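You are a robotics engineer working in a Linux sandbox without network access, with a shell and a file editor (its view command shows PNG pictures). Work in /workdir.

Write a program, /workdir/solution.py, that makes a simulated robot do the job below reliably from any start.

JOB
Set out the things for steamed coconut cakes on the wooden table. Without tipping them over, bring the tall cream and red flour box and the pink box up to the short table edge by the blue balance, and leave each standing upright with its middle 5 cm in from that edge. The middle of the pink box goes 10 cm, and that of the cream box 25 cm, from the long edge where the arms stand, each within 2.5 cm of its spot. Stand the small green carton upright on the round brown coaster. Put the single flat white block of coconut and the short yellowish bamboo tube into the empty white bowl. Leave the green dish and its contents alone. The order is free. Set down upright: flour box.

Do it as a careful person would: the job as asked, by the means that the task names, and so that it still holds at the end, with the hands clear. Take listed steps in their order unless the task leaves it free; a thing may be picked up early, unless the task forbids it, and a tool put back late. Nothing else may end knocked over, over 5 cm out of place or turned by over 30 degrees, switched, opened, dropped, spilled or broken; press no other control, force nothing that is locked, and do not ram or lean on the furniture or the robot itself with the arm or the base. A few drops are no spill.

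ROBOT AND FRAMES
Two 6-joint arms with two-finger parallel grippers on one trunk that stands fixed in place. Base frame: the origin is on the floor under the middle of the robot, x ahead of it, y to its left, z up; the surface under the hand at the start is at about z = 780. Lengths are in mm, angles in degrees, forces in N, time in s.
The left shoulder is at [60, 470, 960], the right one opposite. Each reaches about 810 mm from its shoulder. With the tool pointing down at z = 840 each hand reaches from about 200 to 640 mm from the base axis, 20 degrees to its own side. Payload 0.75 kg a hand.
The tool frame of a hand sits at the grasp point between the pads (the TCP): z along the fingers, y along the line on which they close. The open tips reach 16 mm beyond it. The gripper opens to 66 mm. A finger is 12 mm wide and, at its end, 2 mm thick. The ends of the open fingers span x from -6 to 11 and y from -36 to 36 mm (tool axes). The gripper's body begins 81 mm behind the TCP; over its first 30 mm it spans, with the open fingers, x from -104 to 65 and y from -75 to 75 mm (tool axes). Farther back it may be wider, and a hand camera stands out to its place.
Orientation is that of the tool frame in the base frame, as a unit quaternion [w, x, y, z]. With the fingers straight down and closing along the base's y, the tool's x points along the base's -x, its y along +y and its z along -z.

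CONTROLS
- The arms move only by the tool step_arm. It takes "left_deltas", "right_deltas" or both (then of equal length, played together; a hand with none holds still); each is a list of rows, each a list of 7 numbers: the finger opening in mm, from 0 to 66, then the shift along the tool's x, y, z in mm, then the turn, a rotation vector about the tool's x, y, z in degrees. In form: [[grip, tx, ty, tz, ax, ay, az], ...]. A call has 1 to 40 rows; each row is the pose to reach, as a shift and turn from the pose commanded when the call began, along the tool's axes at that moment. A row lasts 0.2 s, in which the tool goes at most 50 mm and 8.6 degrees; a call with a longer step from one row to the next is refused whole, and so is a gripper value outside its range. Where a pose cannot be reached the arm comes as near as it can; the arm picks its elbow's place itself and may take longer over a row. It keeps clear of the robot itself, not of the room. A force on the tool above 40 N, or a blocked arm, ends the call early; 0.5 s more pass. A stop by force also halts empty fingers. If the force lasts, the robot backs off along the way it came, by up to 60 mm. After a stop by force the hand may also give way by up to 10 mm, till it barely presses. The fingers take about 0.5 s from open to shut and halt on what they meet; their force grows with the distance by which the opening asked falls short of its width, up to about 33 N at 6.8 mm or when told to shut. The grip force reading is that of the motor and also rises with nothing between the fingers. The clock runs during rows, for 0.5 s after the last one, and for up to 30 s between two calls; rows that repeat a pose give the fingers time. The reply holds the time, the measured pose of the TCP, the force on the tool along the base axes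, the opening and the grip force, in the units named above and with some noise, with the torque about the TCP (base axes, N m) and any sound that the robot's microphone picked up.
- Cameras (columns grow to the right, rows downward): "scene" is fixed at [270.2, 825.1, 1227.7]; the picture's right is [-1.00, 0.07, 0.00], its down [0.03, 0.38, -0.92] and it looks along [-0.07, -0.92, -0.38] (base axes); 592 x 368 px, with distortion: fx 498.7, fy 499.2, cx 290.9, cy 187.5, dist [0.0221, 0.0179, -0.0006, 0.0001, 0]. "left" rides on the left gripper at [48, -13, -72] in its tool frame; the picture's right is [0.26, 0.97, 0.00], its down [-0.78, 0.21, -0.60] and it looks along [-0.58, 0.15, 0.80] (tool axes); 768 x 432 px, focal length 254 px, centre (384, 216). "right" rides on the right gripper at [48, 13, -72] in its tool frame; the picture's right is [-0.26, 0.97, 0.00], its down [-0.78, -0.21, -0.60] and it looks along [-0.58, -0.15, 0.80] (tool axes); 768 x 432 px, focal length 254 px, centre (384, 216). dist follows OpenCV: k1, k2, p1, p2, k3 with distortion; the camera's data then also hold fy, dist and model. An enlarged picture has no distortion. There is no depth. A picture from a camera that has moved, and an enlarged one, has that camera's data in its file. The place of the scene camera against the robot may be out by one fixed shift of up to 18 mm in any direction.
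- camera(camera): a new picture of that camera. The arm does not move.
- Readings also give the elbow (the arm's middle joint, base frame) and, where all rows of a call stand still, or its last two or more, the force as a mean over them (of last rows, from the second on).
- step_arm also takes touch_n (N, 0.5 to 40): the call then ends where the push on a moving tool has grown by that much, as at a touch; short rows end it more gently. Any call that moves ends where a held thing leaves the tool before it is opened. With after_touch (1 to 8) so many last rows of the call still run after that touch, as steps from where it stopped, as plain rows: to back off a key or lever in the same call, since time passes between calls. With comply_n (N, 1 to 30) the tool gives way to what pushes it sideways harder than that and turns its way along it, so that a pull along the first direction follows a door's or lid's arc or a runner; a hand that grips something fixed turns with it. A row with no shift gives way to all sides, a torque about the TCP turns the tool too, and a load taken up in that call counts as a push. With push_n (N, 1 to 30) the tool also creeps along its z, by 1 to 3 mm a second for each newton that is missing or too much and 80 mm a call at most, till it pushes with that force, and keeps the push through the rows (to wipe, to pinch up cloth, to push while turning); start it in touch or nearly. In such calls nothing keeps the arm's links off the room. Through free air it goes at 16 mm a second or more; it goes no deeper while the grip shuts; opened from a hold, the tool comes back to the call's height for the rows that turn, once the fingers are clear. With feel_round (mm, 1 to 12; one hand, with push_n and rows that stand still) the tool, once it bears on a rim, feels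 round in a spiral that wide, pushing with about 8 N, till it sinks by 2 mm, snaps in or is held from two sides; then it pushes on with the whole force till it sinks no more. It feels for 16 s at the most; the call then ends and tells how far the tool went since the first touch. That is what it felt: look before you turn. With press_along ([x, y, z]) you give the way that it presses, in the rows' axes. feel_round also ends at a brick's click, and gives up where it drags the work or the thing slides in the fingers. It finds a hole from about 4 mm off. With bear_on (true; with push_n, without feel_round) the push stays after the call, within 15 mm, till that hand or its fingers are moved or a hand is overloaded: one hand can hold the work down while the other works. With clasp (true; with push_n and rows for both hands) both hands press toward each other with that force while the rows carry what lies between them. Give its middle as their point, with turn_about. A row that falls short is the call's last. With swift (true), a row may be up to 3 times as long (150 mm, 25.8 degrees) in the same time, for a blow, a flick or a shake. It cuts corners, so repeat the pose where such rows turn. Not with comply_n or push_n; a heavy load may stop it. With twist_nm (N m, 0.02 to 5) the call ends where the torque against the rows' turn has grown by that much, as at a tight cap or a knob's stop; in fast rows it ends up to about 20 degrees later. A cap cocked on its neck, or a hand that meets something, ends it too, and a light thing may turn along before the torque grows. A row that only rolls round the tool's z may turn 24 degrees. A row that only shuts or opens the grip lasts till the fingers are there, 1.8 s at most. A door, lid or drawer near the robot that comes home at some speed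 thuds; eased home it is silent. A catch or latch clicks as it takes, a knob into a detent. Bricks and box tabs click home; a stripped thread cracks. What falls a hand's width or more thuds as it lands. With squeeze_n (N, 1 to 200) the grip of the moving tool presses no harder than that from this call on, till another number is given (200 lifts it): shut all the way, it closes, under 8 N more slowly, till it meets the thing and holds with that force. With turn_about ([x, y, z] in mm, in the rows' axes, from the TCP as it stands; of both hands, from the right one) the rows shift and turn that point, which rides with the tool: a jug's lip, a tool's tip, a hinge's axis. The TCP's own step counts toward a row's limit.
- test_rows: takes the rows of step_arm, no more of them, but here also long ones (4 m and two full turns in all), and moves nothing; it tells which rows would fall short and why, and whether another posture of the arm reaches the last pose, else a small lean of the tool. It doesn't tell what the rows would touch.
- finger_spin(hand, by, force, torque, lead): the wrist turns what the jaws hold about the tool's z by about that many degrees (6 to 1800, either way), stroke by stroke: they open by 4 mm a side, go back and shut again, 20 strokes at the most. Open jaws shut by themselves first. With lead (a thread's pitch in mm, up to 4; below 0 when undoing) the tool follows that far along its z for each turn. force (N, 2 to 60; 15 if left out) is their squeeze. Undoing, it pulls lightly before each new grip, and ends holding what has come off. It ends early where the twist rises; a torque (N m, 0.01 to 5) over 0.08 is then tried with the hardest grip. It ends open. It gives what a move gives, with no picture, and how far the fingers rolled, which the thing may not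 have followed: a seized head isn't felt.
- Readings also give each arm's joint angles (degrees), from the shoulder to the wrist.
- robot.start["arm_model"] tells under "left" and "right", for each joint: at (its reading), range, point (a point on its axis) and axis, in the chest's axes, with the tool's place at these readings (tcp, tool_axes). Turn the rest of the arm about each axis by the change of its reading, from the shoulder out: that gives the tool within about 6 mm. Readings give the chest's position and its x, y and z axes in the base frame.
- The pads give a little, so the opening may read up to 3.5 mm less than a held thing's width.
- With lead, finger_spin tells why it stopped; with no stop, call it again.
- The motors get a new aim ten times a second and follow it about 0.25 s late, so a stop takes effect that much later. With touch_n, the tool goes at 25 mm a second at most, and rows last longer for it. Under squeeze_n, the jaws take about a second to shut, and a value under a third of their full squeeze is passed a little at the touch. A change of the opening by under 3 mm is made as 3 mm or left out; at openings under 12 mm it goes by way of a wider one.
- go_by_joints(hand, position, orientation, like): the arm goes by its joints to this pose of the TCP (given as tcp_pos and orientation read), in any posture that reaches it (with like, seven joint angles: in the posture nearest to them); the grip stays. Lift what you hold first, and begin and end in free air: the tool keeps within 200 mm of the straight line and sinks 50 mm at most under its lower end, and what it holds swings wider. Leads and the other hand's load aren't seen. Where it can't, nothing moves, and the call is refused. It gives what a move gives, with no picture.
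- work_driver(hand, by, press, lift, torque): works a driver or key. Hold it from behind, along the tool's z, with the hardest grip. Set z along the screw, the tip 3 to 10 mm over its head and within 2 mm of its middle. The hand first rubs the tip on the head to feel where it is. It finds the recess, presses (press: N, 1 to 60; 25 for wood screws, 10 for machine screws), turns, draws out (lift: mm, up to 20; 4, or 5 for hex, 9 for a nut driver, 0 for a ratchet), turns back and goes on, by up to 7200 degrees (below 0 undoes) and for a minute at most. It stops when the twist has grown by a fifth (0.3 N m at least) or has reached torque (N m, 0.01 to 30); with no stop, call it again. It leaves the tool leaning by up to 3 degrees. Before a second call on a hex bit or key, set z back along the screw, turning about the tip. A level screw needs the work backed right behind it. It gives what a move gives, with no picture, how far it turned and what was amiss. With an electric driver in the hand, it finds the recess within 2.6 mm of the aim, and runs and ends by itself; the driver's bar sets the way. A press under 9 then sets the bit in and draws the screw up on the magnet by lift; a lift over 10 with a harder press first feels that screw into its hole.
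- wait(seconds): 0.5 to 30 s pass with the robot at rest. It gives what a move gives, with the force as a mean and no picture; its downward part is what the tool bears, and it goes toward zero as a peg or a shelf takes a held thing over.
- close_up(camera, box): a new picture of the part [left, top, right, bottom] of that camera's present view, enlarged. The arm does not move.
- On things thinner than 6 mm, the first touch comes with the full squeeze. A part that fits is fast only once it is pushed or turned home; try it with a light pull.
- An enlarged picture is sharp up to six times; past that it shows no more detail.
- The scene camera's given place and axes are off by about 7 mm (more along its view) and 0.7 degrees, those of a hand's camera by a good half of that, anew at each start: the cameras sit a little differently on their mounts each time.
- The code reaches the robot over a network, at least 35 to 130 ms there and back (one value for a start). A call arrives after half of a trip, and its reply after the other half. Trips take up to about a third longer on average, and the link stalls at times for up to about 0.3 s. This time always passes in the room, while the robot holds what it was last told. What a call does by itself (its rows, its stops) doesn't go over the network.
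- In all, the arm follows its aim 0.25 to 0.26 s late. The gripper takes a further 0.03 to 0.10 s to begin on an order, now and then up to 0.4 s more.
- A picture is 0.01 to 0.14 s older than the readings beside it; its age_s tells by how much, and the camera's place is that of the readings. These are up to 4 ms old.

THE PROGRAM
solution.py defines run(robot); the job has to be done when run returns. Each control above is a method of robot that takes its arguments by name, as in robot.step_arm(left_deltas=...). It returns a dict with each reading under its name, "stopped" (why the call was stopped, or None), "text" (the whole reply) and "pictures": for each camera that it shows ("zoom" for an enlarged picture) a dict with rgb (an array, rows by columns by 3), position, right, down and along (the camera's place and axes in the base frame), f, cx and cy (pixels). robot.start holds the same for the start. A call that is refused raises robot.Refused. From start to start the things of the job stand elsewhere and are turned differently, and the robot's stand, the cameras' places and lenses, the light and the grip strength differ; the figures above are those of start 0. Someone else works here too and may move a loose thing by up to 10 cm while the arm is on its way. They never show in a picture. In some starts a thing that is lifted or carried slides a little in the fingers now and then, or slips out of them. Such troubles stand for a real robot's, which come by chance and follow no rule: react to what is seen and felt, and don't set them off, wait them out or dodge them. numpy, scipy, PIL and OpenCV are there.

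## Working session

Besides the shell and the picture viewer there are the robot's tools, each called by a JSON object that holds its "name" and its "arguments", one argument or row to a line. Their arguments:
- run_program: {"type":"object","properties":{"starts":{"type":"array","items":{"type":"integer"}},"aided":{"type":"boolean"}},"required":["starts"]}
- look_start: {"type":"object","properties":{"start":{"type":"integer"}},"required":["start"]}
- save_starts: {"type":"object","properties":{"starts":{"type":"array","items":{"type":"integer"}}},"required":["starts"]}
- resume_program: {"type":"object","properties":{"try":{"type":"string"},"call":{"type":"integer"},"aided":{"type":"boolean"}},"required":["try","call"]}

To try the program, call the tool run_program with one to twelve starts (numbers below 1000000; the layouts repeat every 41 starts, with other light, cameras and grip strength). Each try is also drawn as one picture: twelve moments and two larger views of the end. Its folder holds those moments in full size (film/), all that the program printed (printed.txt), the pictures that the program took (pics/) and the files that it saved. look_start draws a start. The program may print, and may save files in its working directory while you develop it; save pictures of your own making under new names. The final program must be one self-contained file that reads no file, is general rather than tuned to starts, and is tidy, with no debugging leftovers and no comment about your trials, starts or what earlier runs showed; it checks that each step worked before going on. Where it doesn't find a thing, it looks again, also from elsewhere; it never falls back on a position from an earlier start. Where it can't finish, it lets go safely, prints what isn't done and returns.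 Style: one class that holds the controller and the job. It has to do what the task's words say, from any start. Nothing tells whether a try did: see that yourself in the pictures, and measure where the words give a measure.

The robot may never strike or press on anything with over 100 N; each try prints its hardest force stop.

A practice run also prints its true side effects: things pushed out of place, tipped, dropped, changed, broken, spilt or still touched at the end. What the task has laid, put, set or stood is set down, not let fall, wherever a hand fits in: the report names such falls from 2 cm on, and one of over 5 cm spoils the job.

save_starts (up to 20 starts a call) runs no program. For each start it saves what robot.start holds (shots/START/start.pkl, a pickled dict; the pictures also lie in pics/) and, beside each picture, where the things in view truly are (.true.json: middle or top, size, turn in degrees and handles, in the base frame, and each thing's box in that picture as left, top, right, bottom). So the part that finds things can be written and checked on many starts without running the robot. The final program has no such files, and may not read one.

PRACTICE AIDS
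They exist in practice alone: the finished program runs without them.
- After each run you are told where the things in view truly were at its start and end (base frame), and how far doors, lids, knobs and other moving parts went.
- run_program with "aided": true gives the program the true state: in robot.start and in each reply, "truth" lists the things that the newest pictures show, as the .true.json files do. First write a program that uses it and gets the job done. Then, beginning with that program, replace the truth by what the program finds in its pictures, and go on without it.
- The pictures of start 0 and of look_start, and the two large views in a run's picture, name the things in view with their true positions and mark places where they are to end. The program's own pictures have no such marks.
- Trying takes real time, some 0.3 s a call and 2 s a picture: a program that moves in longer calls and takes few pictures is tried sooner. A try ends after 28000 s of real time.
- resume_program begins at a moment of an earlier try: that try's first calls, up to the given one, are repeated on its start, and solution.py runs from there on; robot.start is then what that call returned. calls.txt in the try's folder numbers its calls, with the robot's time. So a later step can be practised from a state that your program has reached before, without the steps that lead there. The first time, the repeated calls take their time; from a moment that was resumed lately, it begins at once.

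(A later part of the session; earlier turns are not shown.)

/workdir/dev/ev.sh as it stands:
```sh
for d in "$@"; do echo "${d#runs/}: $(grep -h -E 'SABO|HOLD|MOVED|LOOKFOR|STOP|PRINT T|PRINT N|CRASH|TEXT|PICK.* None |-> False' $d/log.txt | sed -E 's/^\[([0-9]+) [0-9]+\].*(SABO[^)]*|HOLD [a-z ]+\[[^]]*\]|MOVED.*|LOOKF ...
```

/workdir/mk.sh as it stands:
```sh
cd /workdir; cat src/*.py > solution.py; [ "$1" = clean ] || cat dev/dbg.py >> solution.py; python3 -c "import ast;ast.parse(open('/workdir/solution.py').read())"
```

{"name": "run_program", "arguments": {
  "starts": [306,307,308,309,310,311,312,313,314,315,316,317]
}}

```text
start 306: the program ran to its end; ended at 268 s after 228 calls; force stops 0; side effects: none; picture: runs/031_start306/film.png
truly, at the start (base frame, mm): jelly powder box middle [340.0, -280.0, 845.0], turned 0.0 degrees; wooden table top [625.0, 350.0, 780.0], turned 0.0 degrees; rice flour box middle [415.0, -206.0, 870.0], turned 0.0 degrees; coconut milk carton middle [476.0, -25.0, 835.0], turned -40.0 degrees; coaster middle [244.0, -80.0, 783.0], turned -110.0 degrees; coconut piece middle [293.0, 269.0, 788.0], turned 147.0 degrees; egg bowl middle [388.0, 100.0, 816.0], turned 0.0 degrees; bamboo tube middle [260.0, 52.0, 815.0], turned 89.0 degrees; balance weight plate middle [510.0, -550.0, 861.0], turned to 0.0 degrees (shut 0.0, open 12.0); balance beam middle [620.0, -550.0, 832.0], turned to -0.0 degrees (shut 0.0, open 7.0); tempeh slice middle [558.0, 184.0, 791.0], turned 0.0 degrees; dumpling middle [338.0, 370.0, 799.0], turned 0.0 degrees; tempeh slice middle [558.0, 220.0, 791.0], turned 0.0 degrees; tempeh dish middle [558.0, 220.0, 795.0], turned 0.0 degrees
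truly, at the end (base frame, mm): jelly powder box middle [300.0, -348.0, 845.0], turned 0.0 degrees; wooden table top [625.0, 350.0, 780.0], turned 0.0 degrees; rice flour box middle [449.0, -349.0, 870.0], turned 0.0 degrees; coconut milk carton middle [243.0, -81.0, 841.0], turned -40.0 degrees; coaster middle [244.0, -81.0, 783.0], turned -110.0 degrees; coconut piece middle [387.0, 100.0, 803.0], turned -167.0 degrees; egg bowl middle [388.0, 100.0, 816.0], turned 0.0 degrees; bamboo tube middle [387.0, 98.0, 846.0], turned 104.0 degrees; dumpling middle [271.0, 396.0, 801.0], turned -13.0 degrees; dumpling middle [338.0, 370.0, 799.0], turned 0.0 degrees; dumpling middle [272.0, 464.0, 801.0], turned 85.0 degrees; dumpling tray middle [318.0, 430.0, 796.0], turned 0.0 degrees; dumpling middle [376.0, 430.0, 801.0], turned -22.0 degrees; dumpling middle [335.0, 480.0, 799.0], turned -28.0 degrees; balance weight plate middle [510.0, -550.0, 861.0], turned to 0.0 degrees (shut 0.0, open 12.0)
truly, parts that move: balance weight plate turns from 0 (shut) to 12 (open) degrees: 0 at the start, 0 to 0 on the way, 0 at the end; balance beam turns from 0 (shut) to 7 (open) degrees: -0 at the start, -0 to -0 on the way, -0 at the end; balance goods pan turns from 0 (shut) to 12 (open) degrees: 0 at the start, 0 to 0 on the way, 0 at the end
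All is set out.

start 307: the program ran to its end; ended at 276 s after 230 calls; force stops 0; side effects: none; picture: runs/031_start307/film.png
truly, at the start (base frame, mm): jelly powder box middle [417.0, -413.0, 845.0], turned 0.0 degrees; rice flour box middle [548.0, -420.0, 870.0], turned 0.0 degrees; coconut milk carton middle [602.0, -326.0, 835.0], turned -16.0 degrees; coaster middle [423.0, -254.0, 783.0], turned 94.0 degrees; coconut piece middle [352.0, 58.0, 788.0], turned -29.0 degrees; egg bowl middle [446.0, -74.0, 816.0], turned -88.0 degrees; bamboo tube middle [331.0, -247.0, 815.0], turned 106.0 degrees; balance weight plate middle [560.0, -600.0, 861.0], turned to 0.0 degrees (shut 0.0, open 12.0); bread slice middle [420.0, 630.0, 787.0]; dumpling middle [437.0, 282.0, 799.0], turned -28.0 degrees; dumpling middle [374.0, 266.0, 801.0], turned 85.0 degrees; dumpling tray middle [420.0, 232.0, 796.0], turned 0.0 degrees; dumpling middle [478.0, 232.0, 801.0], turned -22.0 degrees; dumpling middle [373.0, 198.0, 801.0], turned -13.0 degrees; balance beam middle [670.0, -600.0, 832.0], turned to -0.0 degrees (shut 0.0, open 7.0); coffee bean bowl middle [680.0, 580.0, 811.0], turned 0.0 degrees
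truly, at the end (base frame, mm): jelly powder box middle [347.0, -397.0, 845.0], turned 0.0 degrees; wooden table top [675.0, 300.0, 780.0], turned 0.0 degrees; rice flour box middle [496.0, -400.0, 870.0], turned -1.0 degrees; coconut milk carton middle [422.0, -254.0, 841.0], turned -121.0 degrees; coaster middle [423.0, -254.0, 783.0], turned 93.0 degrees; coconut piece middle [448.0, -73.0, 803.0], turned -29.0 degrees; egg bowl middle [446.0, -74.0, 816.0], turned -88.0 degrees; bamboo tube middle [446.0, -73.0, 846.0], turned 91.0 degrees; dumpling middle [374.0, 266.0, 801.0], turned 85.0 degrees; dumpling middle [373.0, 198.0, 801.0], turned -13.0 degrees; dumpling middle [437.0, 282.0, 799.0], turned -28.0 degrees; dumpling tray middle [420.0, 232.0, 796.0], turned 0.0 degrees; dumpling middle [440.0, 172.0, 799.0], turned 0.0 degrees; dumpling middle [478.0, 232.0, 801.0], turned -22.0 degrees
truly, parts that move: balance weight plate turns from 0 (shut) to 12 (open) degrees: 0 at the start, 0 to 0 on the way, 0 at the end; balance beam turns from 0 (shut) to 7 (open) degrees: -0 at the start, -0 to -0 on the way, -0 at the end; balance goods pan turns from 0 (shut) to 12 (open) degrees: 0 at the start, 0 to 0 on the way, 0 at the end
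All is set out.

start 308: the program ran to its end; ended at 269 s after 225 calls; force stops 0; side effects: none; picture: runs/031_start308/film.png
truly, at the start (base frame, mm): jelly powder box middle [307.0, -230.0, 845.0], turned 0.0 degrees; rice flour box middle [567.0, -303.0, 870.0], turned 0.0 degrees; coconut milk carton middle [583.0, -86.0, 835.0], turned -159.0 degrees; coaster middle [362.0, -118.0, 783.0], turned 127.0 degrees; coconut piece middle [242.0, 277.0, 788.0], turned 22.0 degrees; egg bowl middle [370.0, 113.0, 816.0], turned 107.0 degrees; bamboo tube middle [221.0, 61.0, 815.0], turned -77.0 degrees; balance weight plate middle [510.0, -500.0, 861.0], turned to 0.0 degrees (shut 0.0, open 12.0); balance beam middle [620.0, -500.0, 832.0], turned to -0.0 degrees (shut 0.0, open 7.0); market balance middle [620.0, -500.0, 802.0], turned 0.0 degrees; tempeh slice middle [610.0, 192.0, 791.0], turned 0.0 degrees; balance goods pan middle [730.0, -500.0, 885.0], turned to 0.0 degrees (shut 0.0, open 12.0); dumpling middle [390.0, 378.0, 799.0], turned 0.0 degrees
truly, at the end (base frame, mm): jelly powder box middle [302.0, -299.0, 845.0], turned 0.0 degrees; rice flour box middle [449.0, -298.0, 870.0], turned 0.0 degrees; coconut milk carton middle [361.0, -119.0, 841.0], turned -160.0 degrees; coaster middle [362.0, -118.0, 783.0], turned 127.0 degrees; coconut piece middle [368.0, 113.0, 803.0], turned -6.0 degrees; egg bowl middle [370.0, 114.0, 816.0], turned 107.0 degrees; bamboo tube middle [370.0, 114.0, 846.0], turned -76.0 degrees; dumpling middle [323.0, 404.0, 801.0], turned -13.0 degrees; dumpling middle [390.0, 378.0, 799.0], turned 0.0 degrees; dumpling middle [324.0, 472.0, 801.0], turned 85.0 degrees; dumpling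 tray middle [370.0, 438.0, 796.0], turned 0.0 degrees; dumpling middle [387.0, 488.0, 799.0], turned -28.0 degrees; dumpling middle [428.0, 438.0, 801.0], turned -22.0 degrees; balance weight plate middle [510.0, -500.0, 861.0], turned to 0.0 degrees (shut 0.0, open 12.0)
truly, parts that move: balance weight plate turns from 0 (shut) to 12 (open) degrees: 0 at the start, 0 to 0 on the way, 0 at the end; balance beam turns from 0 (shut) to 7 (open) degrees: -0 at the start, -0 to -0 on the way, -0 at the end; balance goods pan turns from 0 (shut) to 12 (open) degrees: 0 at the start, 0 to 0 on the way, 0 at the end
Trouble: something has been moved.
All is set out.

start 309: the program ran to its end; ended at 329 s after 269 calls; force stops 0; side effects: none; picture: runs/031_start309/film.png
truly, at the start (base frame, mm): jelly powder box middle [487.0, -181.0, 845.0], turned 0.0 degrees; wooden table top [675.0, 350.0, 780.0], turned 0.0 degrees; rice flour box middle [562.0, -100.0, 870.0], turned 0.0 degrees; coconut milk carton middle [545.0, -29.0, 835.0], turned -150.0 degrees; coaster middle [312.0, -73.0, 783.0], turned 178.0 degrees; coconut piece middle [332.0, 244.0, 788.0], turned 55.0 degrees; egg bowl middle [490.0, 132.0, 816.0], turned 0.0 degrees; bamboo tube middle [402.0, 4.0, 815.0], turned -24.0 degrees; dumpling middle [440.0, 402.0, 799.0], turned 0.0 degrees; dumpling middle [373.0, 428.0, 801.0], turned -13.0 degrees; tempeh slice middle [660.0, 216.0, 791.0], turned 0.0 degrees; tempeh slice middle [660.0, 252.0, 791.0], turned 0.0 degrees; tempeh dish middle [660.0, 252.0, 795.0], turned 0.0 degrees
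truly, at the end (base frame, mm): jelly powder box middle [346.0, -349.0, 845.0], turned 1.0 degrees; wooden table top [675.0, 350.0, 780.0], turned 0.0 degrees; rice flour box middle [497.0, -349.0, 870.0], turned 1.0 degrees; coconut milk carton middle [310.0, -74.0, 841.0], turned -150.0 degrees; coaster middle [312.0, -72.0, 783.0], turned 178.0 degrees; coconut piece middle [487.0, 134.0, 803.0], turned 102.0 degrees; egg bowl middle [490.0, 132.0, 816.0], turned 0.0 degrees; bamboo tube middle [489.0, 131.0, 846.0], turned -16.0 degrees; dumpling middle [373.0, 428.0, 801.0], turned -13.0 degrees; dumpling middle [374.0, 496.0, 801.0], turned 85.0 degrees; dumpling middle [440.0, 402.0, 799.0], turned 0.0 degrees; dumpling tray middle [420.0, 462.0, 796.0], turned 0.0 degrees; dumpling middle [437.0, 512.0, 799.0], turned -28.0 degrees; dumpling middle [478.0, 462.0, 801.0], turned -22.0 degrees
truly, parts that move: balance weight plate turns from 0 (shut) to 12 (open) degrees: 0 at the start, 0 to 0 on the way, 0 at the end; balance beam turns from 0 (shut) to 7 (open) degrees: -0 at the start, -0 to -0 on the way, -0 at the end; balance goods pan turns from 0 (shut) to 12 (open) degrees: 0 at the start, 0 to 0 on the way, 0 at the end
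Trouble: the coconut has slipped out.
All is set out.

start 310: the program ran to its end; ended at 253 s after 214 calls; force stops 0; side effects: none; picture: runs/031_start310/film.png
truly, at the start (base frame, mm): jelly powder box middle [288.0, -213.0, 845.0], turned 0.0 degrees; wooden table top [675.0, 350.0, 780.0], turned 0.0 degrees; rice flour box middle [509.0, -216.0, 870.0], turned 0.0 degrees; coconut milk carton middle [571.0, -28.0, 835.0], turned -88.0 degrees; coaster middle [363.0, -99.0, 783.0], turned 31.0 degrees; coconut piece middle [456.0, 320.0, 788.0], turned 134.0 degrees; egg bowl middle [490.0, 153.0, 816.0], turned 0.0 degrees; bamboo tube middle [342.0, 54.0, 815.0], turned -178.0 degrees; tempeh slice middle [660.0, 237.0, 791.0], turned 0.0 degrees
truly, at the end (base frame, mm): jelly powder box middle [348.0, -349.0, 845.0], turned 0.0 degrees; wooden table top [675.0, 350.0, 780.0], turned 0.0 degrees; rice flour box middle [496.0, -349.0, 870.0], turned 0.0 degrees; coconut milk carton middle [362.0, -99.0, 841.0], turned -73.0 degrees; coaster middle [363.0, -99.0, 783.0], turned 31.0 degrees; coconut piece middle [490.0, 154.0, 803.0], turned 135.0 degrees; egg bowl middle [490.0, 153.0, 816.0], turned 0.0 degrees; bamboo tube middle [492.0, 152.0, 846.0], turned -175.0 degrees; dumpling middle [373.0, 449.0, 801.0], turned -13.0 degrees; dumpling middle [440.0, 423.0, 799.0], turned 0.0 degrees; dumpling middle [374.0, 517.0, 801.0], turned 85.0 degrees; dumpling tray middle [420.0, 483.0, 796.0], turned 0.0 degrees; dumpling middle [437.0, 533.0, 799.0], turned -28.0 degrees; dumpling middle [478.0, 483.0, 801.0], turned -22.0 degrees
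truly, parts that move: balance weight plate turns from 0 (shut) to 12 (open) degrees: 0 at the start, 0 to 0 on the way, 0 at the end; balance beam turns from 0 (shut) to 7 (open) degrees: -0 at the start, -0 to -0 on the way, -0 at the end; balance goods pan turns from 0 (shut) to 12 (open) degrees: 0 at the start, 0 to 0 on the way, 0 at the end
All is set out.

start 311: the program ran to its end; ended at 255 s after 220 calls; force stops 0; side effects: none; picture: runs/031_start311/film.png
truly, at the start (base frame, mm): jelly powder box middle [296.0, -246.0, 845.0], turned 0.0 degrees; rice flour box middle [491.0, -256.0, 870.0], turned 0.0 degrees; coconut milk carton middle [555.0, -77.0, 835.0], turned 8.0 degrees; coaster middle [394.0, -145.0, 783.0], turned 55.0 degrees; coconut piece middle [235.0, 178.0, 788.0], turned -112.0 degrees; egg bowl middle [440.0, 65.0, 816.0], turned 0.0 degrees; bamboo tube middle [237.0, -48.0, 815.0], turned -124.0 degrees; dumpling middle [390.0, 335.0, 799.0], turned 0.0 degrees; tempeh slice middle [610.0, 149.0, 791.0], turned 0.0 degrees; tempeh slice middle [610.0, 185.0, 791.0], turned 0.0 degrees; tempeh dish middle [610.0, 185.0, 795.0], turned 0.0 degrees; dumpling middle [323.0, 361.0, 801.0], turned -13.0 degrees; balance weight plate middle [510.0, -500.0, 861.0], turned to 0.0 degrees (shut 0.0, open 12.0); tempeh slice middle [610.0, 221.0, 791.0], turned 0.0 degrees; dumpling tray middle [370.0, 395.0, 796.0], turned 0.0 degrees; dumpling middle [428.0, 395.0, 801.0], turned -22.0 degrees
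truly, at the end (base frame, mm): jelly powder box middle [300.0, -298.0, 845.0], turned 0.0 degrees; rice flour box middle [451.0, -300.0, 870.0], turned 0.0 degrees; coconut milk carton middle [391.0, -144.0, 841.0], turned 9.0 degrees; coaster middle [394.0, -145.0, 783.0], turned 55.0 degrees; coconut piece middle [440.0, 62.0, 803.0], turned -81.0 degrees; egg bowl middle [439.0, 65.0, 816.0], turned 0.0 degrees; bamboo tube middle [439.0, 66.0, 846.0], turned -124.0 degrees; dumpling tray middle [370.0, 395.0, 796.0], turned 0.0 degrees; balance weight plate middle [510.0, -500.0, 861.0], turned to 0.0 degrees (shut 0.0, open 12.0)
truly, parts that move: balance weight plate turns from 0 (shut) to 12 (open) degrees: 0 at the start, 0 to 0 on the way, 0 at the end; balance beam turns from 0 (shut) to 7 (open) degrees: -0 at the start, -0 to -0 on the way, -0 at the end; balance goods pan turns from 0 (shut) to 12 (open) degrees: 0 at the start, 0 to 0 on the way, 0 at the end
All is set out.

start 312: the program ran to its end; ended at 274 s after 232 calls; force stops 0; side effects: none; picture: runs/031_start312/film.png
truly, at the start (base frame, mm): jelly powder box middle [449.0, -136.0, 845.0], turned 0.0 degrees; wooden table top [625.0, 450.0, 780.0], turned 0.0 degrees; rice flour box middle [575.0, -267.0, 870.0], turned 0.0 degrees; coconut milk carton middle [634.0, 135.0, 835.0], turned -87.0 degrees; coaster middle [525.0, 37.0, 783.0], turned -87.0 degrees; coconut piece middle [522.0, 335.0, 788.0], turned -82.0 degrees; egg bowl middle [511.0, 200.0, 816.0], turned 0.0 degrees; bamboo tube middle [315.0, 169.0, 815.0], turned 60.0 degrees; balance weight plate middle [510.0, -450.0, 861.0], turned to 0.0 degrees (shut 0.0, open 12.0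); dumpling middle [461.0, 470.0, 799.0], turned 0.0 degrees; dumpling middle [394.0, 496.0, 801.0], turned -13.0 degrees
truly, at the end (base frame, mm): jelly powder box middle [300.0, -249.0, 845.0], turned 0.0 degrees; rice flour box middle [450.0, -250.0, 870.0], turned 0.0 degrees; coconut milk carton middle [525.0, 39.0, 841.0], turned -102.0 degrees; coaster middle [525.0, 37.0, 783.0], turned -88.0 degrees; coconut piece middle [436.0, 214.0, 803.0], turned -67.0 degrees; egg bowl middle [435.0, 215.0, 816.0], turned 0.0 degrees; bamboo tube middle [434.0, 216.0, 846.0], turned 60.0 degrees; balance weight plate middle [510.0, -450.0, 861.0], turned to 0.0 degrees (shut 0.0, open 12.0); dumpling middle [394.0, 496.0, 801.0], turned -13.0 degrees; dumpling middle [461.0, 470.0, 799.0], turned 0.0 degrees; dumpling middle [395.0, 564.0, 801.0], turned 85.0 degrees; dumpling tray middle [441.0, 530.0, 796.0], turned 0.0 degrees
truly, parts that move: balance weight plate turns from 0 (shut) to 12 (open) degrees: 0 at the start, 0 to 0 on the way, 0 at the end; balance beam turns from 0 (shut) to 7 (open) degrees: -0 at the start, -0 to -0 on the way, -0 at the end; balance goods pan turns from 0 (shut) to 12 (open) degrees: 0 at the start, 0 to 0 on the way, 0 at the end; tea urn tap turns from 0 (shut) to 55 (open) degrees: -0 at the start, -0 to -0 on the way, -0 at the end
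Trouble: something has been moved.
All is set out.

start 313: the program ran to its end; ended at 262 s after 203 calls; force stops 0; side effects: none; picture: runs/031_start313/film.png
truly, at the start (base frame, mm): jelly powder box middle [275.0, -429.0, 845.0], turned 0.0 degrees; rice flour box middle [425.0, -416.0, 870.0], turned 0.0 degrees; coconut milk carton middle [429.0, -278.0, 835.0], turned -167.0 degrees; coaster middle [248.0, -215.0, 783.0], turned 143.0 degrees; coconut piece middle [434.0, -3.0, 788.0], turned -35.0 degrees; egg bowl middle [464.0, -141.0, 816.0], turned 0.0 degrees; bamboo tube middle [353.0, -19.0, 815.0], turned 5.0 degrees; dumpling middle [387.0, 295.0, 799.0], turned -28.0 degrees; bread slice middle [370.0, 630.0, 787.0]; dumpling middle [324.0, 279.0, 801.0], turned 85.0 degrees; balance weight plate middle [510.0, -600.0, 861.0], turned to 0.0 degrees (shut 0.0, open 12.0); dumpling middle [428.0, 245.0, 801.0], turned -22.0 degrees; dumpling tray middle [370.0, 245.0, 796.0], turned 0.0 degrees; coffee bean bowl middle [630.0, 580.0, 811.0], turned 0.0 degrees; dumpling middle [323.0, 211.0, 801.0], turned -13.0 degrees; dumpling middle [390.0, 185.0, 799.0], turned 0.0 degrees
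truly, at the end (base frame, mm): jelly powder box middle [298.0, -398.0, 845.0], turned 0.0 degrees; wooden table top [625.0, 300.0, 780.0], turned 0.0 degrees; rice flour box middle [448.0, -399.0, 870.0], turned 0.0 degrees; coconut milk carton middle [249.0, -216.0, 841.0], turned -152.0 degrees; coaster middle [248.0, -215.0, 783.0], turned 143.0 degrees; coconut piece middle [467.0, -139.0, 803.0], turned -49.0 degrees; egg bowl middle [464.0, -141.0, 816.0], turned 1.0 degrees; bamboo tube middle [466.0, -140.0, 846.0], turned 1.0 degrees; dumpling middle [324.0, 279.0, 801.0], turned 85.0 degrees; dumpling middle [387.0, 295.0, 799.0], turned -28.0 degrees; dumpling middle [323.0, 211.0, 801.0], turned -13.0 degrees; dumpling tray middle [370.0, 245.0, 796.0], turned 0.0 degrees; dumpling middle [390.0, 185.0, 799.0], turned 0.0 degrees; dumpling middle [428.0, 245.0, 801.0], turned -22.0 degrees
truly, parts that move: balance weight plate turns from 0 (shut) to 12 (open) degrees: 0 at the start, 0 to 0 on the way, 0 at the end; balance beam turns from 0 (shut) to 7 (open) degrees: -0 at the start, -0 to -0 on the way, -0 at the end; balance goods pan turns from 0 (shut) to 12 (open) degrees: 0 at the start, 0 to 0 on the way, 0 at the end
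Trouble: something has been moved.
All is set out.

start 314: the program ran to its end; ended at 331 s after 260 calls; force stops 0; side effects: none; picture: runs/031_start314/film.png
truly, at the start (base frame, mm): jelly powder box middle [281.0, -143.0, 845.0], turned 0.0 degrees; rice flour box middle [528.0, -58.0, 870.0], turned 0.0 degrees; coconut milk carton middle [520.0, 38.0, 835.0], turned 168.0 degrees; coaster middle [346.0, 16.0, 783.0], turned -19.0 degrees; coconut piece middle [236.0, 274.0, 788.0], turned -20.0 degrees; egg bowl middle [440.0, 190.0, 816.0], turned 0.0 degrees; bamboo tube middle [310.0, 262.0, 815.0], turned -105.0 degrees; tempeh slice middle [610.0, 274.0, 791.0], turned 0.0 degrees; tempeh slice middle [610.0, 310.0, 791.0], turned 0.0 degrees; tempeh dish middle [610.0, 310.0, 795.0], turned 0.0 degrees; balance weight plate middle [510.0, -500.0, 861.0], turned to 0.0 degrees (shut 0.0, open 12.0); dumpling middle [390.0, 460.0, 799.0], turned 0.0 degrees; tempeh slice middle [610.0, 346.0, 791.0], turned 0.0 degrees; dumpling middle [323.0, 486.0, 801.0], turned -13.0 degrees
truly, at the end (base frame, mm): jelly powder box middle [300.0, -299.0, 845.0], turned 0.0 degrees; wooden table top [625.0, 400.0, 780.0], turned 0.0 degrees; rice flour box middle [449.0, -298.0, 870.0], turned 0.0 degrees; coconut milk carton middle [342.0, 16.0, 841.0], turned 153.0 degrees; coaster middle [346.0, 16.0, 783.0], turned -19.0 degrees; coconut piece middle [443.0, 189.0, 803.0], turned 34.0 degrees; egg bowl middle [440.0, 190.0, 816.0], turned 0.0 degrees; bamboo tube middle [441.0, 188.0, 846.0], turned -98.0 degrees; dumpling tray middle [370.0, 520.0, 796.0], turned 0.0 degrees; balance weight plate middle [510.0, -500.0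, 861.0], turned to 0.0 degrees (shut 0.0, open 12.0)
truly, parts that move: balance weight plate turns from 0 (shut) to 12 (open) degrees: 0 at the start, 0 to 0 on the way, 0 at the end; balance beam turns from 0 (shut) to 7 (open) degrees: -0 at the start, -0 to -0 on the way, -0 at the end; balance goods pan turns from 0 (shut) to 12 (open) degrees: 0 at the start, 0 to 0 on the way, 0 at the end
Trouble: the coconut has slipped out.
All is set out.

start 315: the program ran to its end; ended at 270 s after 227 calls; force stops 0; side effects: none; picture: runs/031_start315/film.png
truly, at the start (base frame, mm): jelly powder box middle [379.0, -260.0, 845.0], turned 0.0 degrees; wooden table top [625.0, 350.0, 780.0], turned 0.0 degrees; rice flour box middle [525.0, -284.0, 870.0], turned 0.0 degrees; coconut milk carton middle [542.0, 32.0, 835.0], turned -170.0 degrees; coaster middle [253.0, -40.0, 783.0], turned 65.0 degrees; coconut piece middle [401.0, 302.0, 788.0], turned 100.0 degrees; egg bowl middle [384.0, 173.0, 816.0], turned 92.0 degrees; bamboo tube middle [242.0, 96.0, 815.0], turned 21.0 degrees; balance weight plate middle [510.0, -550.0, 861.0], turned to 0.0 degrees (shut 0.0, open 12.0)
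truly, at the end (base frame, mm): jelly powder box middle [299.0, -346.0, 845.0], turned 0.0 degrees; wooden table top [625.0, 350.0, 780.0], turned 0.0 degrees; rice flour box middle [451.0, -348.0, 870.0], turned 0.0 degrees; coconut milk carton middle [252.0, -41.0, 841.0], turned 175.0 degrees; coaster middle [253.0, -40.0, 783.0], turned 65.0 degrees; coconut piece middle [439.0, 150.0, 803.0], turned 115.0 degrees; egg bowl middle [438.0, 150.0, 816.0], turned 91.0 degrees; bamboo tube middle [438.0, 149.0, 846.0], turned 16.0 degrees; dumpling middle [323.0, 456.0, 801.0], turned -13.0 degrees; dumpling middle [390.0, 430.0, 799.0], turned 0.0 degrees; dumpling middle [324.0, 524.0, 801.0], turned 85.0 degrees; dumpling tray middle [370.0, 490.0, 796.0], turned 0.0 degrees; dumpling middle [428.0, 490.0, 801.0], turned -22.0 degrees; balance weight plate middle [510.0, -550.0, 861.0], turned to 0.0 degrees (shut 0.0, open 12.0)
truly, parts that move: balance weight plate turns from 0 (shut) to 12 (open) degrees: 0 at the start, 0 to 0 on the way, 0 at the end; balance beam turns from 0 (shut) to 7 (open) degrees: -0 at the start, -0 to -0 on the way, -0 at the end; balance goods pan turns from 0 (shut) to 12 (open) degrees: 0 at the start, 0 to 0 on the way, 0 at the end
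Trouble: something has been moved.
All is set out.

start 316: the program ran to its end; ended at 273 s after 227 calls; force stops 0; side effects: none; picture: runs/031_start316/film.png
truly, at the start (base frame, mm): jelly powder box middle [287.0, -53.0, 845.0], turned 0.0 degrees; rice flour box middle [494.0, -225.0, 870.0], turned 0.0 degrees; coconut milk carton middle [628.0, 88.0, 835.0], turned -3.0 degrees; coaster middle [423.0, -98.0, 783.0], turned 161.0 degrees; coconut piece middle [312.0, 331.0, 788.0], turned -21.0 degrees; egg bowl middle [395.0, 139.0, 816.0], turned 171.0 degrees; bamboo tube middle [231.0, 107.0, 815.0], turned -60.0 degrees; balance weight plate middle [510.0, -450.0, 861.0], turned to 0.0 degrees (shut 0.0, open 12.0)
truly, at the end (base frame, mm): jelly powder box middle [301.0, -248.0, 845.0], turned 0.0 degrees; wooden table top [625.0, 450.0, 780.0], turned 0.0 degrees; rice flour box middle [445.0, -248.0, 870.0], turned 0.0 degrees; coconut milk carton middle [422.0, -98.0, 841.0], turned -32.0 degrees; coaster middle [423.0, -98.0, 783.0], turned 161.0 degrees; coconut piece middle [399.0, 145.0, 803.0], turned -22.0 degrees; egg bowl middle [395.0, 139.0, 816.0], turned 171.0 degrees; bamboo tube middle [396.0, 139.0, 846.0], turned -60.0 degrees; dumpling middle [383.0, 496.0, 801.0], turned -13.0 degrees; balance weight plate middle [510.0, -450.0, 861.0], turned to 0.0 degrees (shut 0.0, open 12.0); dumpling middle [384.0, 564.0, 801.0], turned 85.0 degrees; dumpling tray middle [430.0, 530.0, 796.0], turned 0.0 degrees
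truly, parts that move: balance weight plate turns from 0 (shut) to 12 (open) degrees: 0 at the start, 0 to 0 on the way, 0 at the end; balance beam turns from 0 (shut) to 7 (open) degrees: -0 at the start, -0 to -0 on the way, -0 at the end; balance goods pan turns from 0 (shut) to 12 (open) degrees: 0 at the start, 0 to 0 on the way, 0 at the end
All is set out.

start 317: the program ran to its end; ended at 270 s after 223 calls; force stops 0; side effects: none; picture: runs/031_start317/film.png
truly, at the start (base frame, mm): jelly powder box middle [278.0, -225.0, 845.0], turned 0.0 degrees; rice flour box middle [547.0, -239.0, 870.0], turned 0.0 degrees; coconut milk carton middle [557.0, -155.0, 835.0], turned 130.0 degrees; coaster middle [251.0, -82.0, 783.0], turned 94.0 degrees; coconut piece middle [285.0, 213.0, 788.0], turned 164.0 degrees; egg bowl middle [422.0, 48.0, 816.0], turned -2.0 degrees; bamboo tube middle [299.0, 47.0, 815.0], turned 16.0 degrees; dumpling middle [390.0, 300.0, 799.0], turned 0.0 degrees; dumpling middle [323.0, 326.0, 801.0], turned -13.0 degrees; tempeh slice middle [610.0, 114.0, 791.0], turned 0.0 degrees; tempeh slice middle [610.0, 150.0, 791.0], turned 0.0 degrees; dumpling tray middle [370.0, 360.0, 796.0], turned 0.0 degrees; tempeh dish middle [610.0, 150.0, 795.0], turned 0.0 degrees; dumpling middle [428.0, 360.0, 801.0], turned -22.0 degrees; tempeh slice middle [610.0, 186.0, 791.0], turned 0.0 degrees; dumpling middle [324.0, 394.0, 801.0], turned 85.0 degrees
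truly, at the end (base frame, mm): jelly powder box middle [301.0, -350.0, 845.0], turned 0.0 degrees; wooden table top [625.0, 350.0, 780.0], turned 0.0 degrees; rice flour box middle [450.0, -349.0, 870.0], turned 0.0 degrees; coconut milk carton middle [249.0, -84.0, 841.0], turned 128.0 degrees; coaster middle [251.0, -82.0, 783.0], turned 94.0 degrees; coconut piece middle [425.0, 45.0, 803.0], turned 149.0 degrees; egg bowl middle [422.0, 48.0, 816.0], turned -2.0 degrees; bamboo tube middle [423.0, 48.0, 846.0], turned 15.0 degrees; dumpling middle [390.0, 300.0, 799.0], turned 0.0 degrees; dumpling tray middle [370.0, 360.0, 796.0], turned 0.0 degrees; dumpling middle [428.0, 360.0, 801.0], turned -22.0 degrees; balance weight plate middle [510.0, -550.0, 861.0], turned to 0.0 degrees (shut 0.0, open 12.0)
truly, parts that move: balance weight plate turns from 0 (shut) to 12 (open) degrees: 0 at the start, 0 to 0 on the way, 0 at the end; balance beam turns from 0 (shut) to 7 (open) degrees: -0 at the start, -0 to -0 on the way, -0 at the end; balance goods pan turns from 0 (shut) to 12 (open) degrees: 0 at the start, 0 to 0 on the way, 0 at the end
All is set out.
```

```bash
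cd /workdir && sh dev/ev.sh runs/031_* | cut -c1-260; for s in 312 315; do grep -B2 -m1 "MOVED.*bowl" runs/031_start$s/log.txt | sed -E 's/res \[[^]]*\]//' | cut -c1-170; done; sh mk.sh clean; md5sum solution.py; cp solution.py /tmp/solution_v32.py; cp src/* src_old/; wc -l solution.py; awk 'length>120' solution.py | wc -l; python3 -m pyflakes solution.py 2>&1 | head; grep -n -i -E "open\(|pickle|debug|trial|start [0-9]|truth|sabot" solution.py
```

```text
031_start306: 196 HOLD tube [-4.1 -0. 0.7]; 0.91 0.93 
031_start307: 112 HOLD carton [-2. 0. 0.];203 HOLD tube [-2.8 0. -1.6]; 0.9 0.95 
031_start308: 73 HOLD flour box [-1.2 -0. -0.8];134 MOVED ['coaster'];134 LOOKFOR coaster;147 MOVED ['coconut'];147 PRINT Trouble: something has been moved.; 0.9 0.98 
031_start309: 79 HOLD flour box [ 0.8 -0. -1.7];169 STOP stopped in row 4 (left hand): the held ;169 PRINT Trouble: the coconut has slipped out.;173 LOOKFOR coconut;245 HOLD tube [ 1.9 -0. -0.5]; 0.9 0.97 
031_start310:  0.88 0.96 
031_start311:  0.91 0.98 
031_start312: 146 MOVED ['bowl'];146 PRINT Trouble: something has been moved.;146 LOOKFOR bowl; 0.86 0.95 
031_start313: 161 MOVED ['tube'];161 PRINT Trouble: something has been moved.; 0.9 0.95 
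031_start314: 129 HOLD carton [-0.5 -0. 4.3];165 STOP stopped in row 5 (left hand): the held ;165 PRINT Trouble: the coconut has slipped out.;169 LOOKFOR coconut; 0.87 0.98 
031_start315: 41 HOLD pink box [-0.9 -1.5 -0.8];75 HOLD flour box [-1. -1.5 0.1];146 MOVED ['bowl'];146 PRINT Trouble: something has been moved.; 0.9 0.95 
031_start316: 78 HOLD flour box [-1.5 -1.5 -1.1]; 0.81 0.96 
031_start317:  0.91 0.95 
[143 160]   look l [453.3  55.8 954.6 -11.4  41. ]  | carton   | cart0.8:0.95 
[143 160] PICK coconut left [522.1 340.5 800.3 -82.1   5. ] -> [509.7 205.2 815.5 -67.1   5. ] bowl w40.0 c11
[146 168]   look l [479.3 170.3 921.3 -38.   30.7]  | coconut   | bowl0.7:0.27 MOVED ['bowl']
[140 160] PICK coconut left [401.1 301.7 800.3 -81.2  10. ] -> [384.5 173.4 815.4 -81.2  10. ] bowl w40.0 c10
[143 168]   look l [330.3 175.5 920.2 -88.   22.7]  | coconut   |  
[146 171]   look l [397.9 310.5 861.  -81.2  10.6]  | coconut   | dish0.3:0.56 coco1.0:0.82 MOVED ['bowl']
7b41e6e8ee59a7349e9f95af28cc9165  solution.py
1436 solution.py
0
python3.13: No module named pyflakes
```

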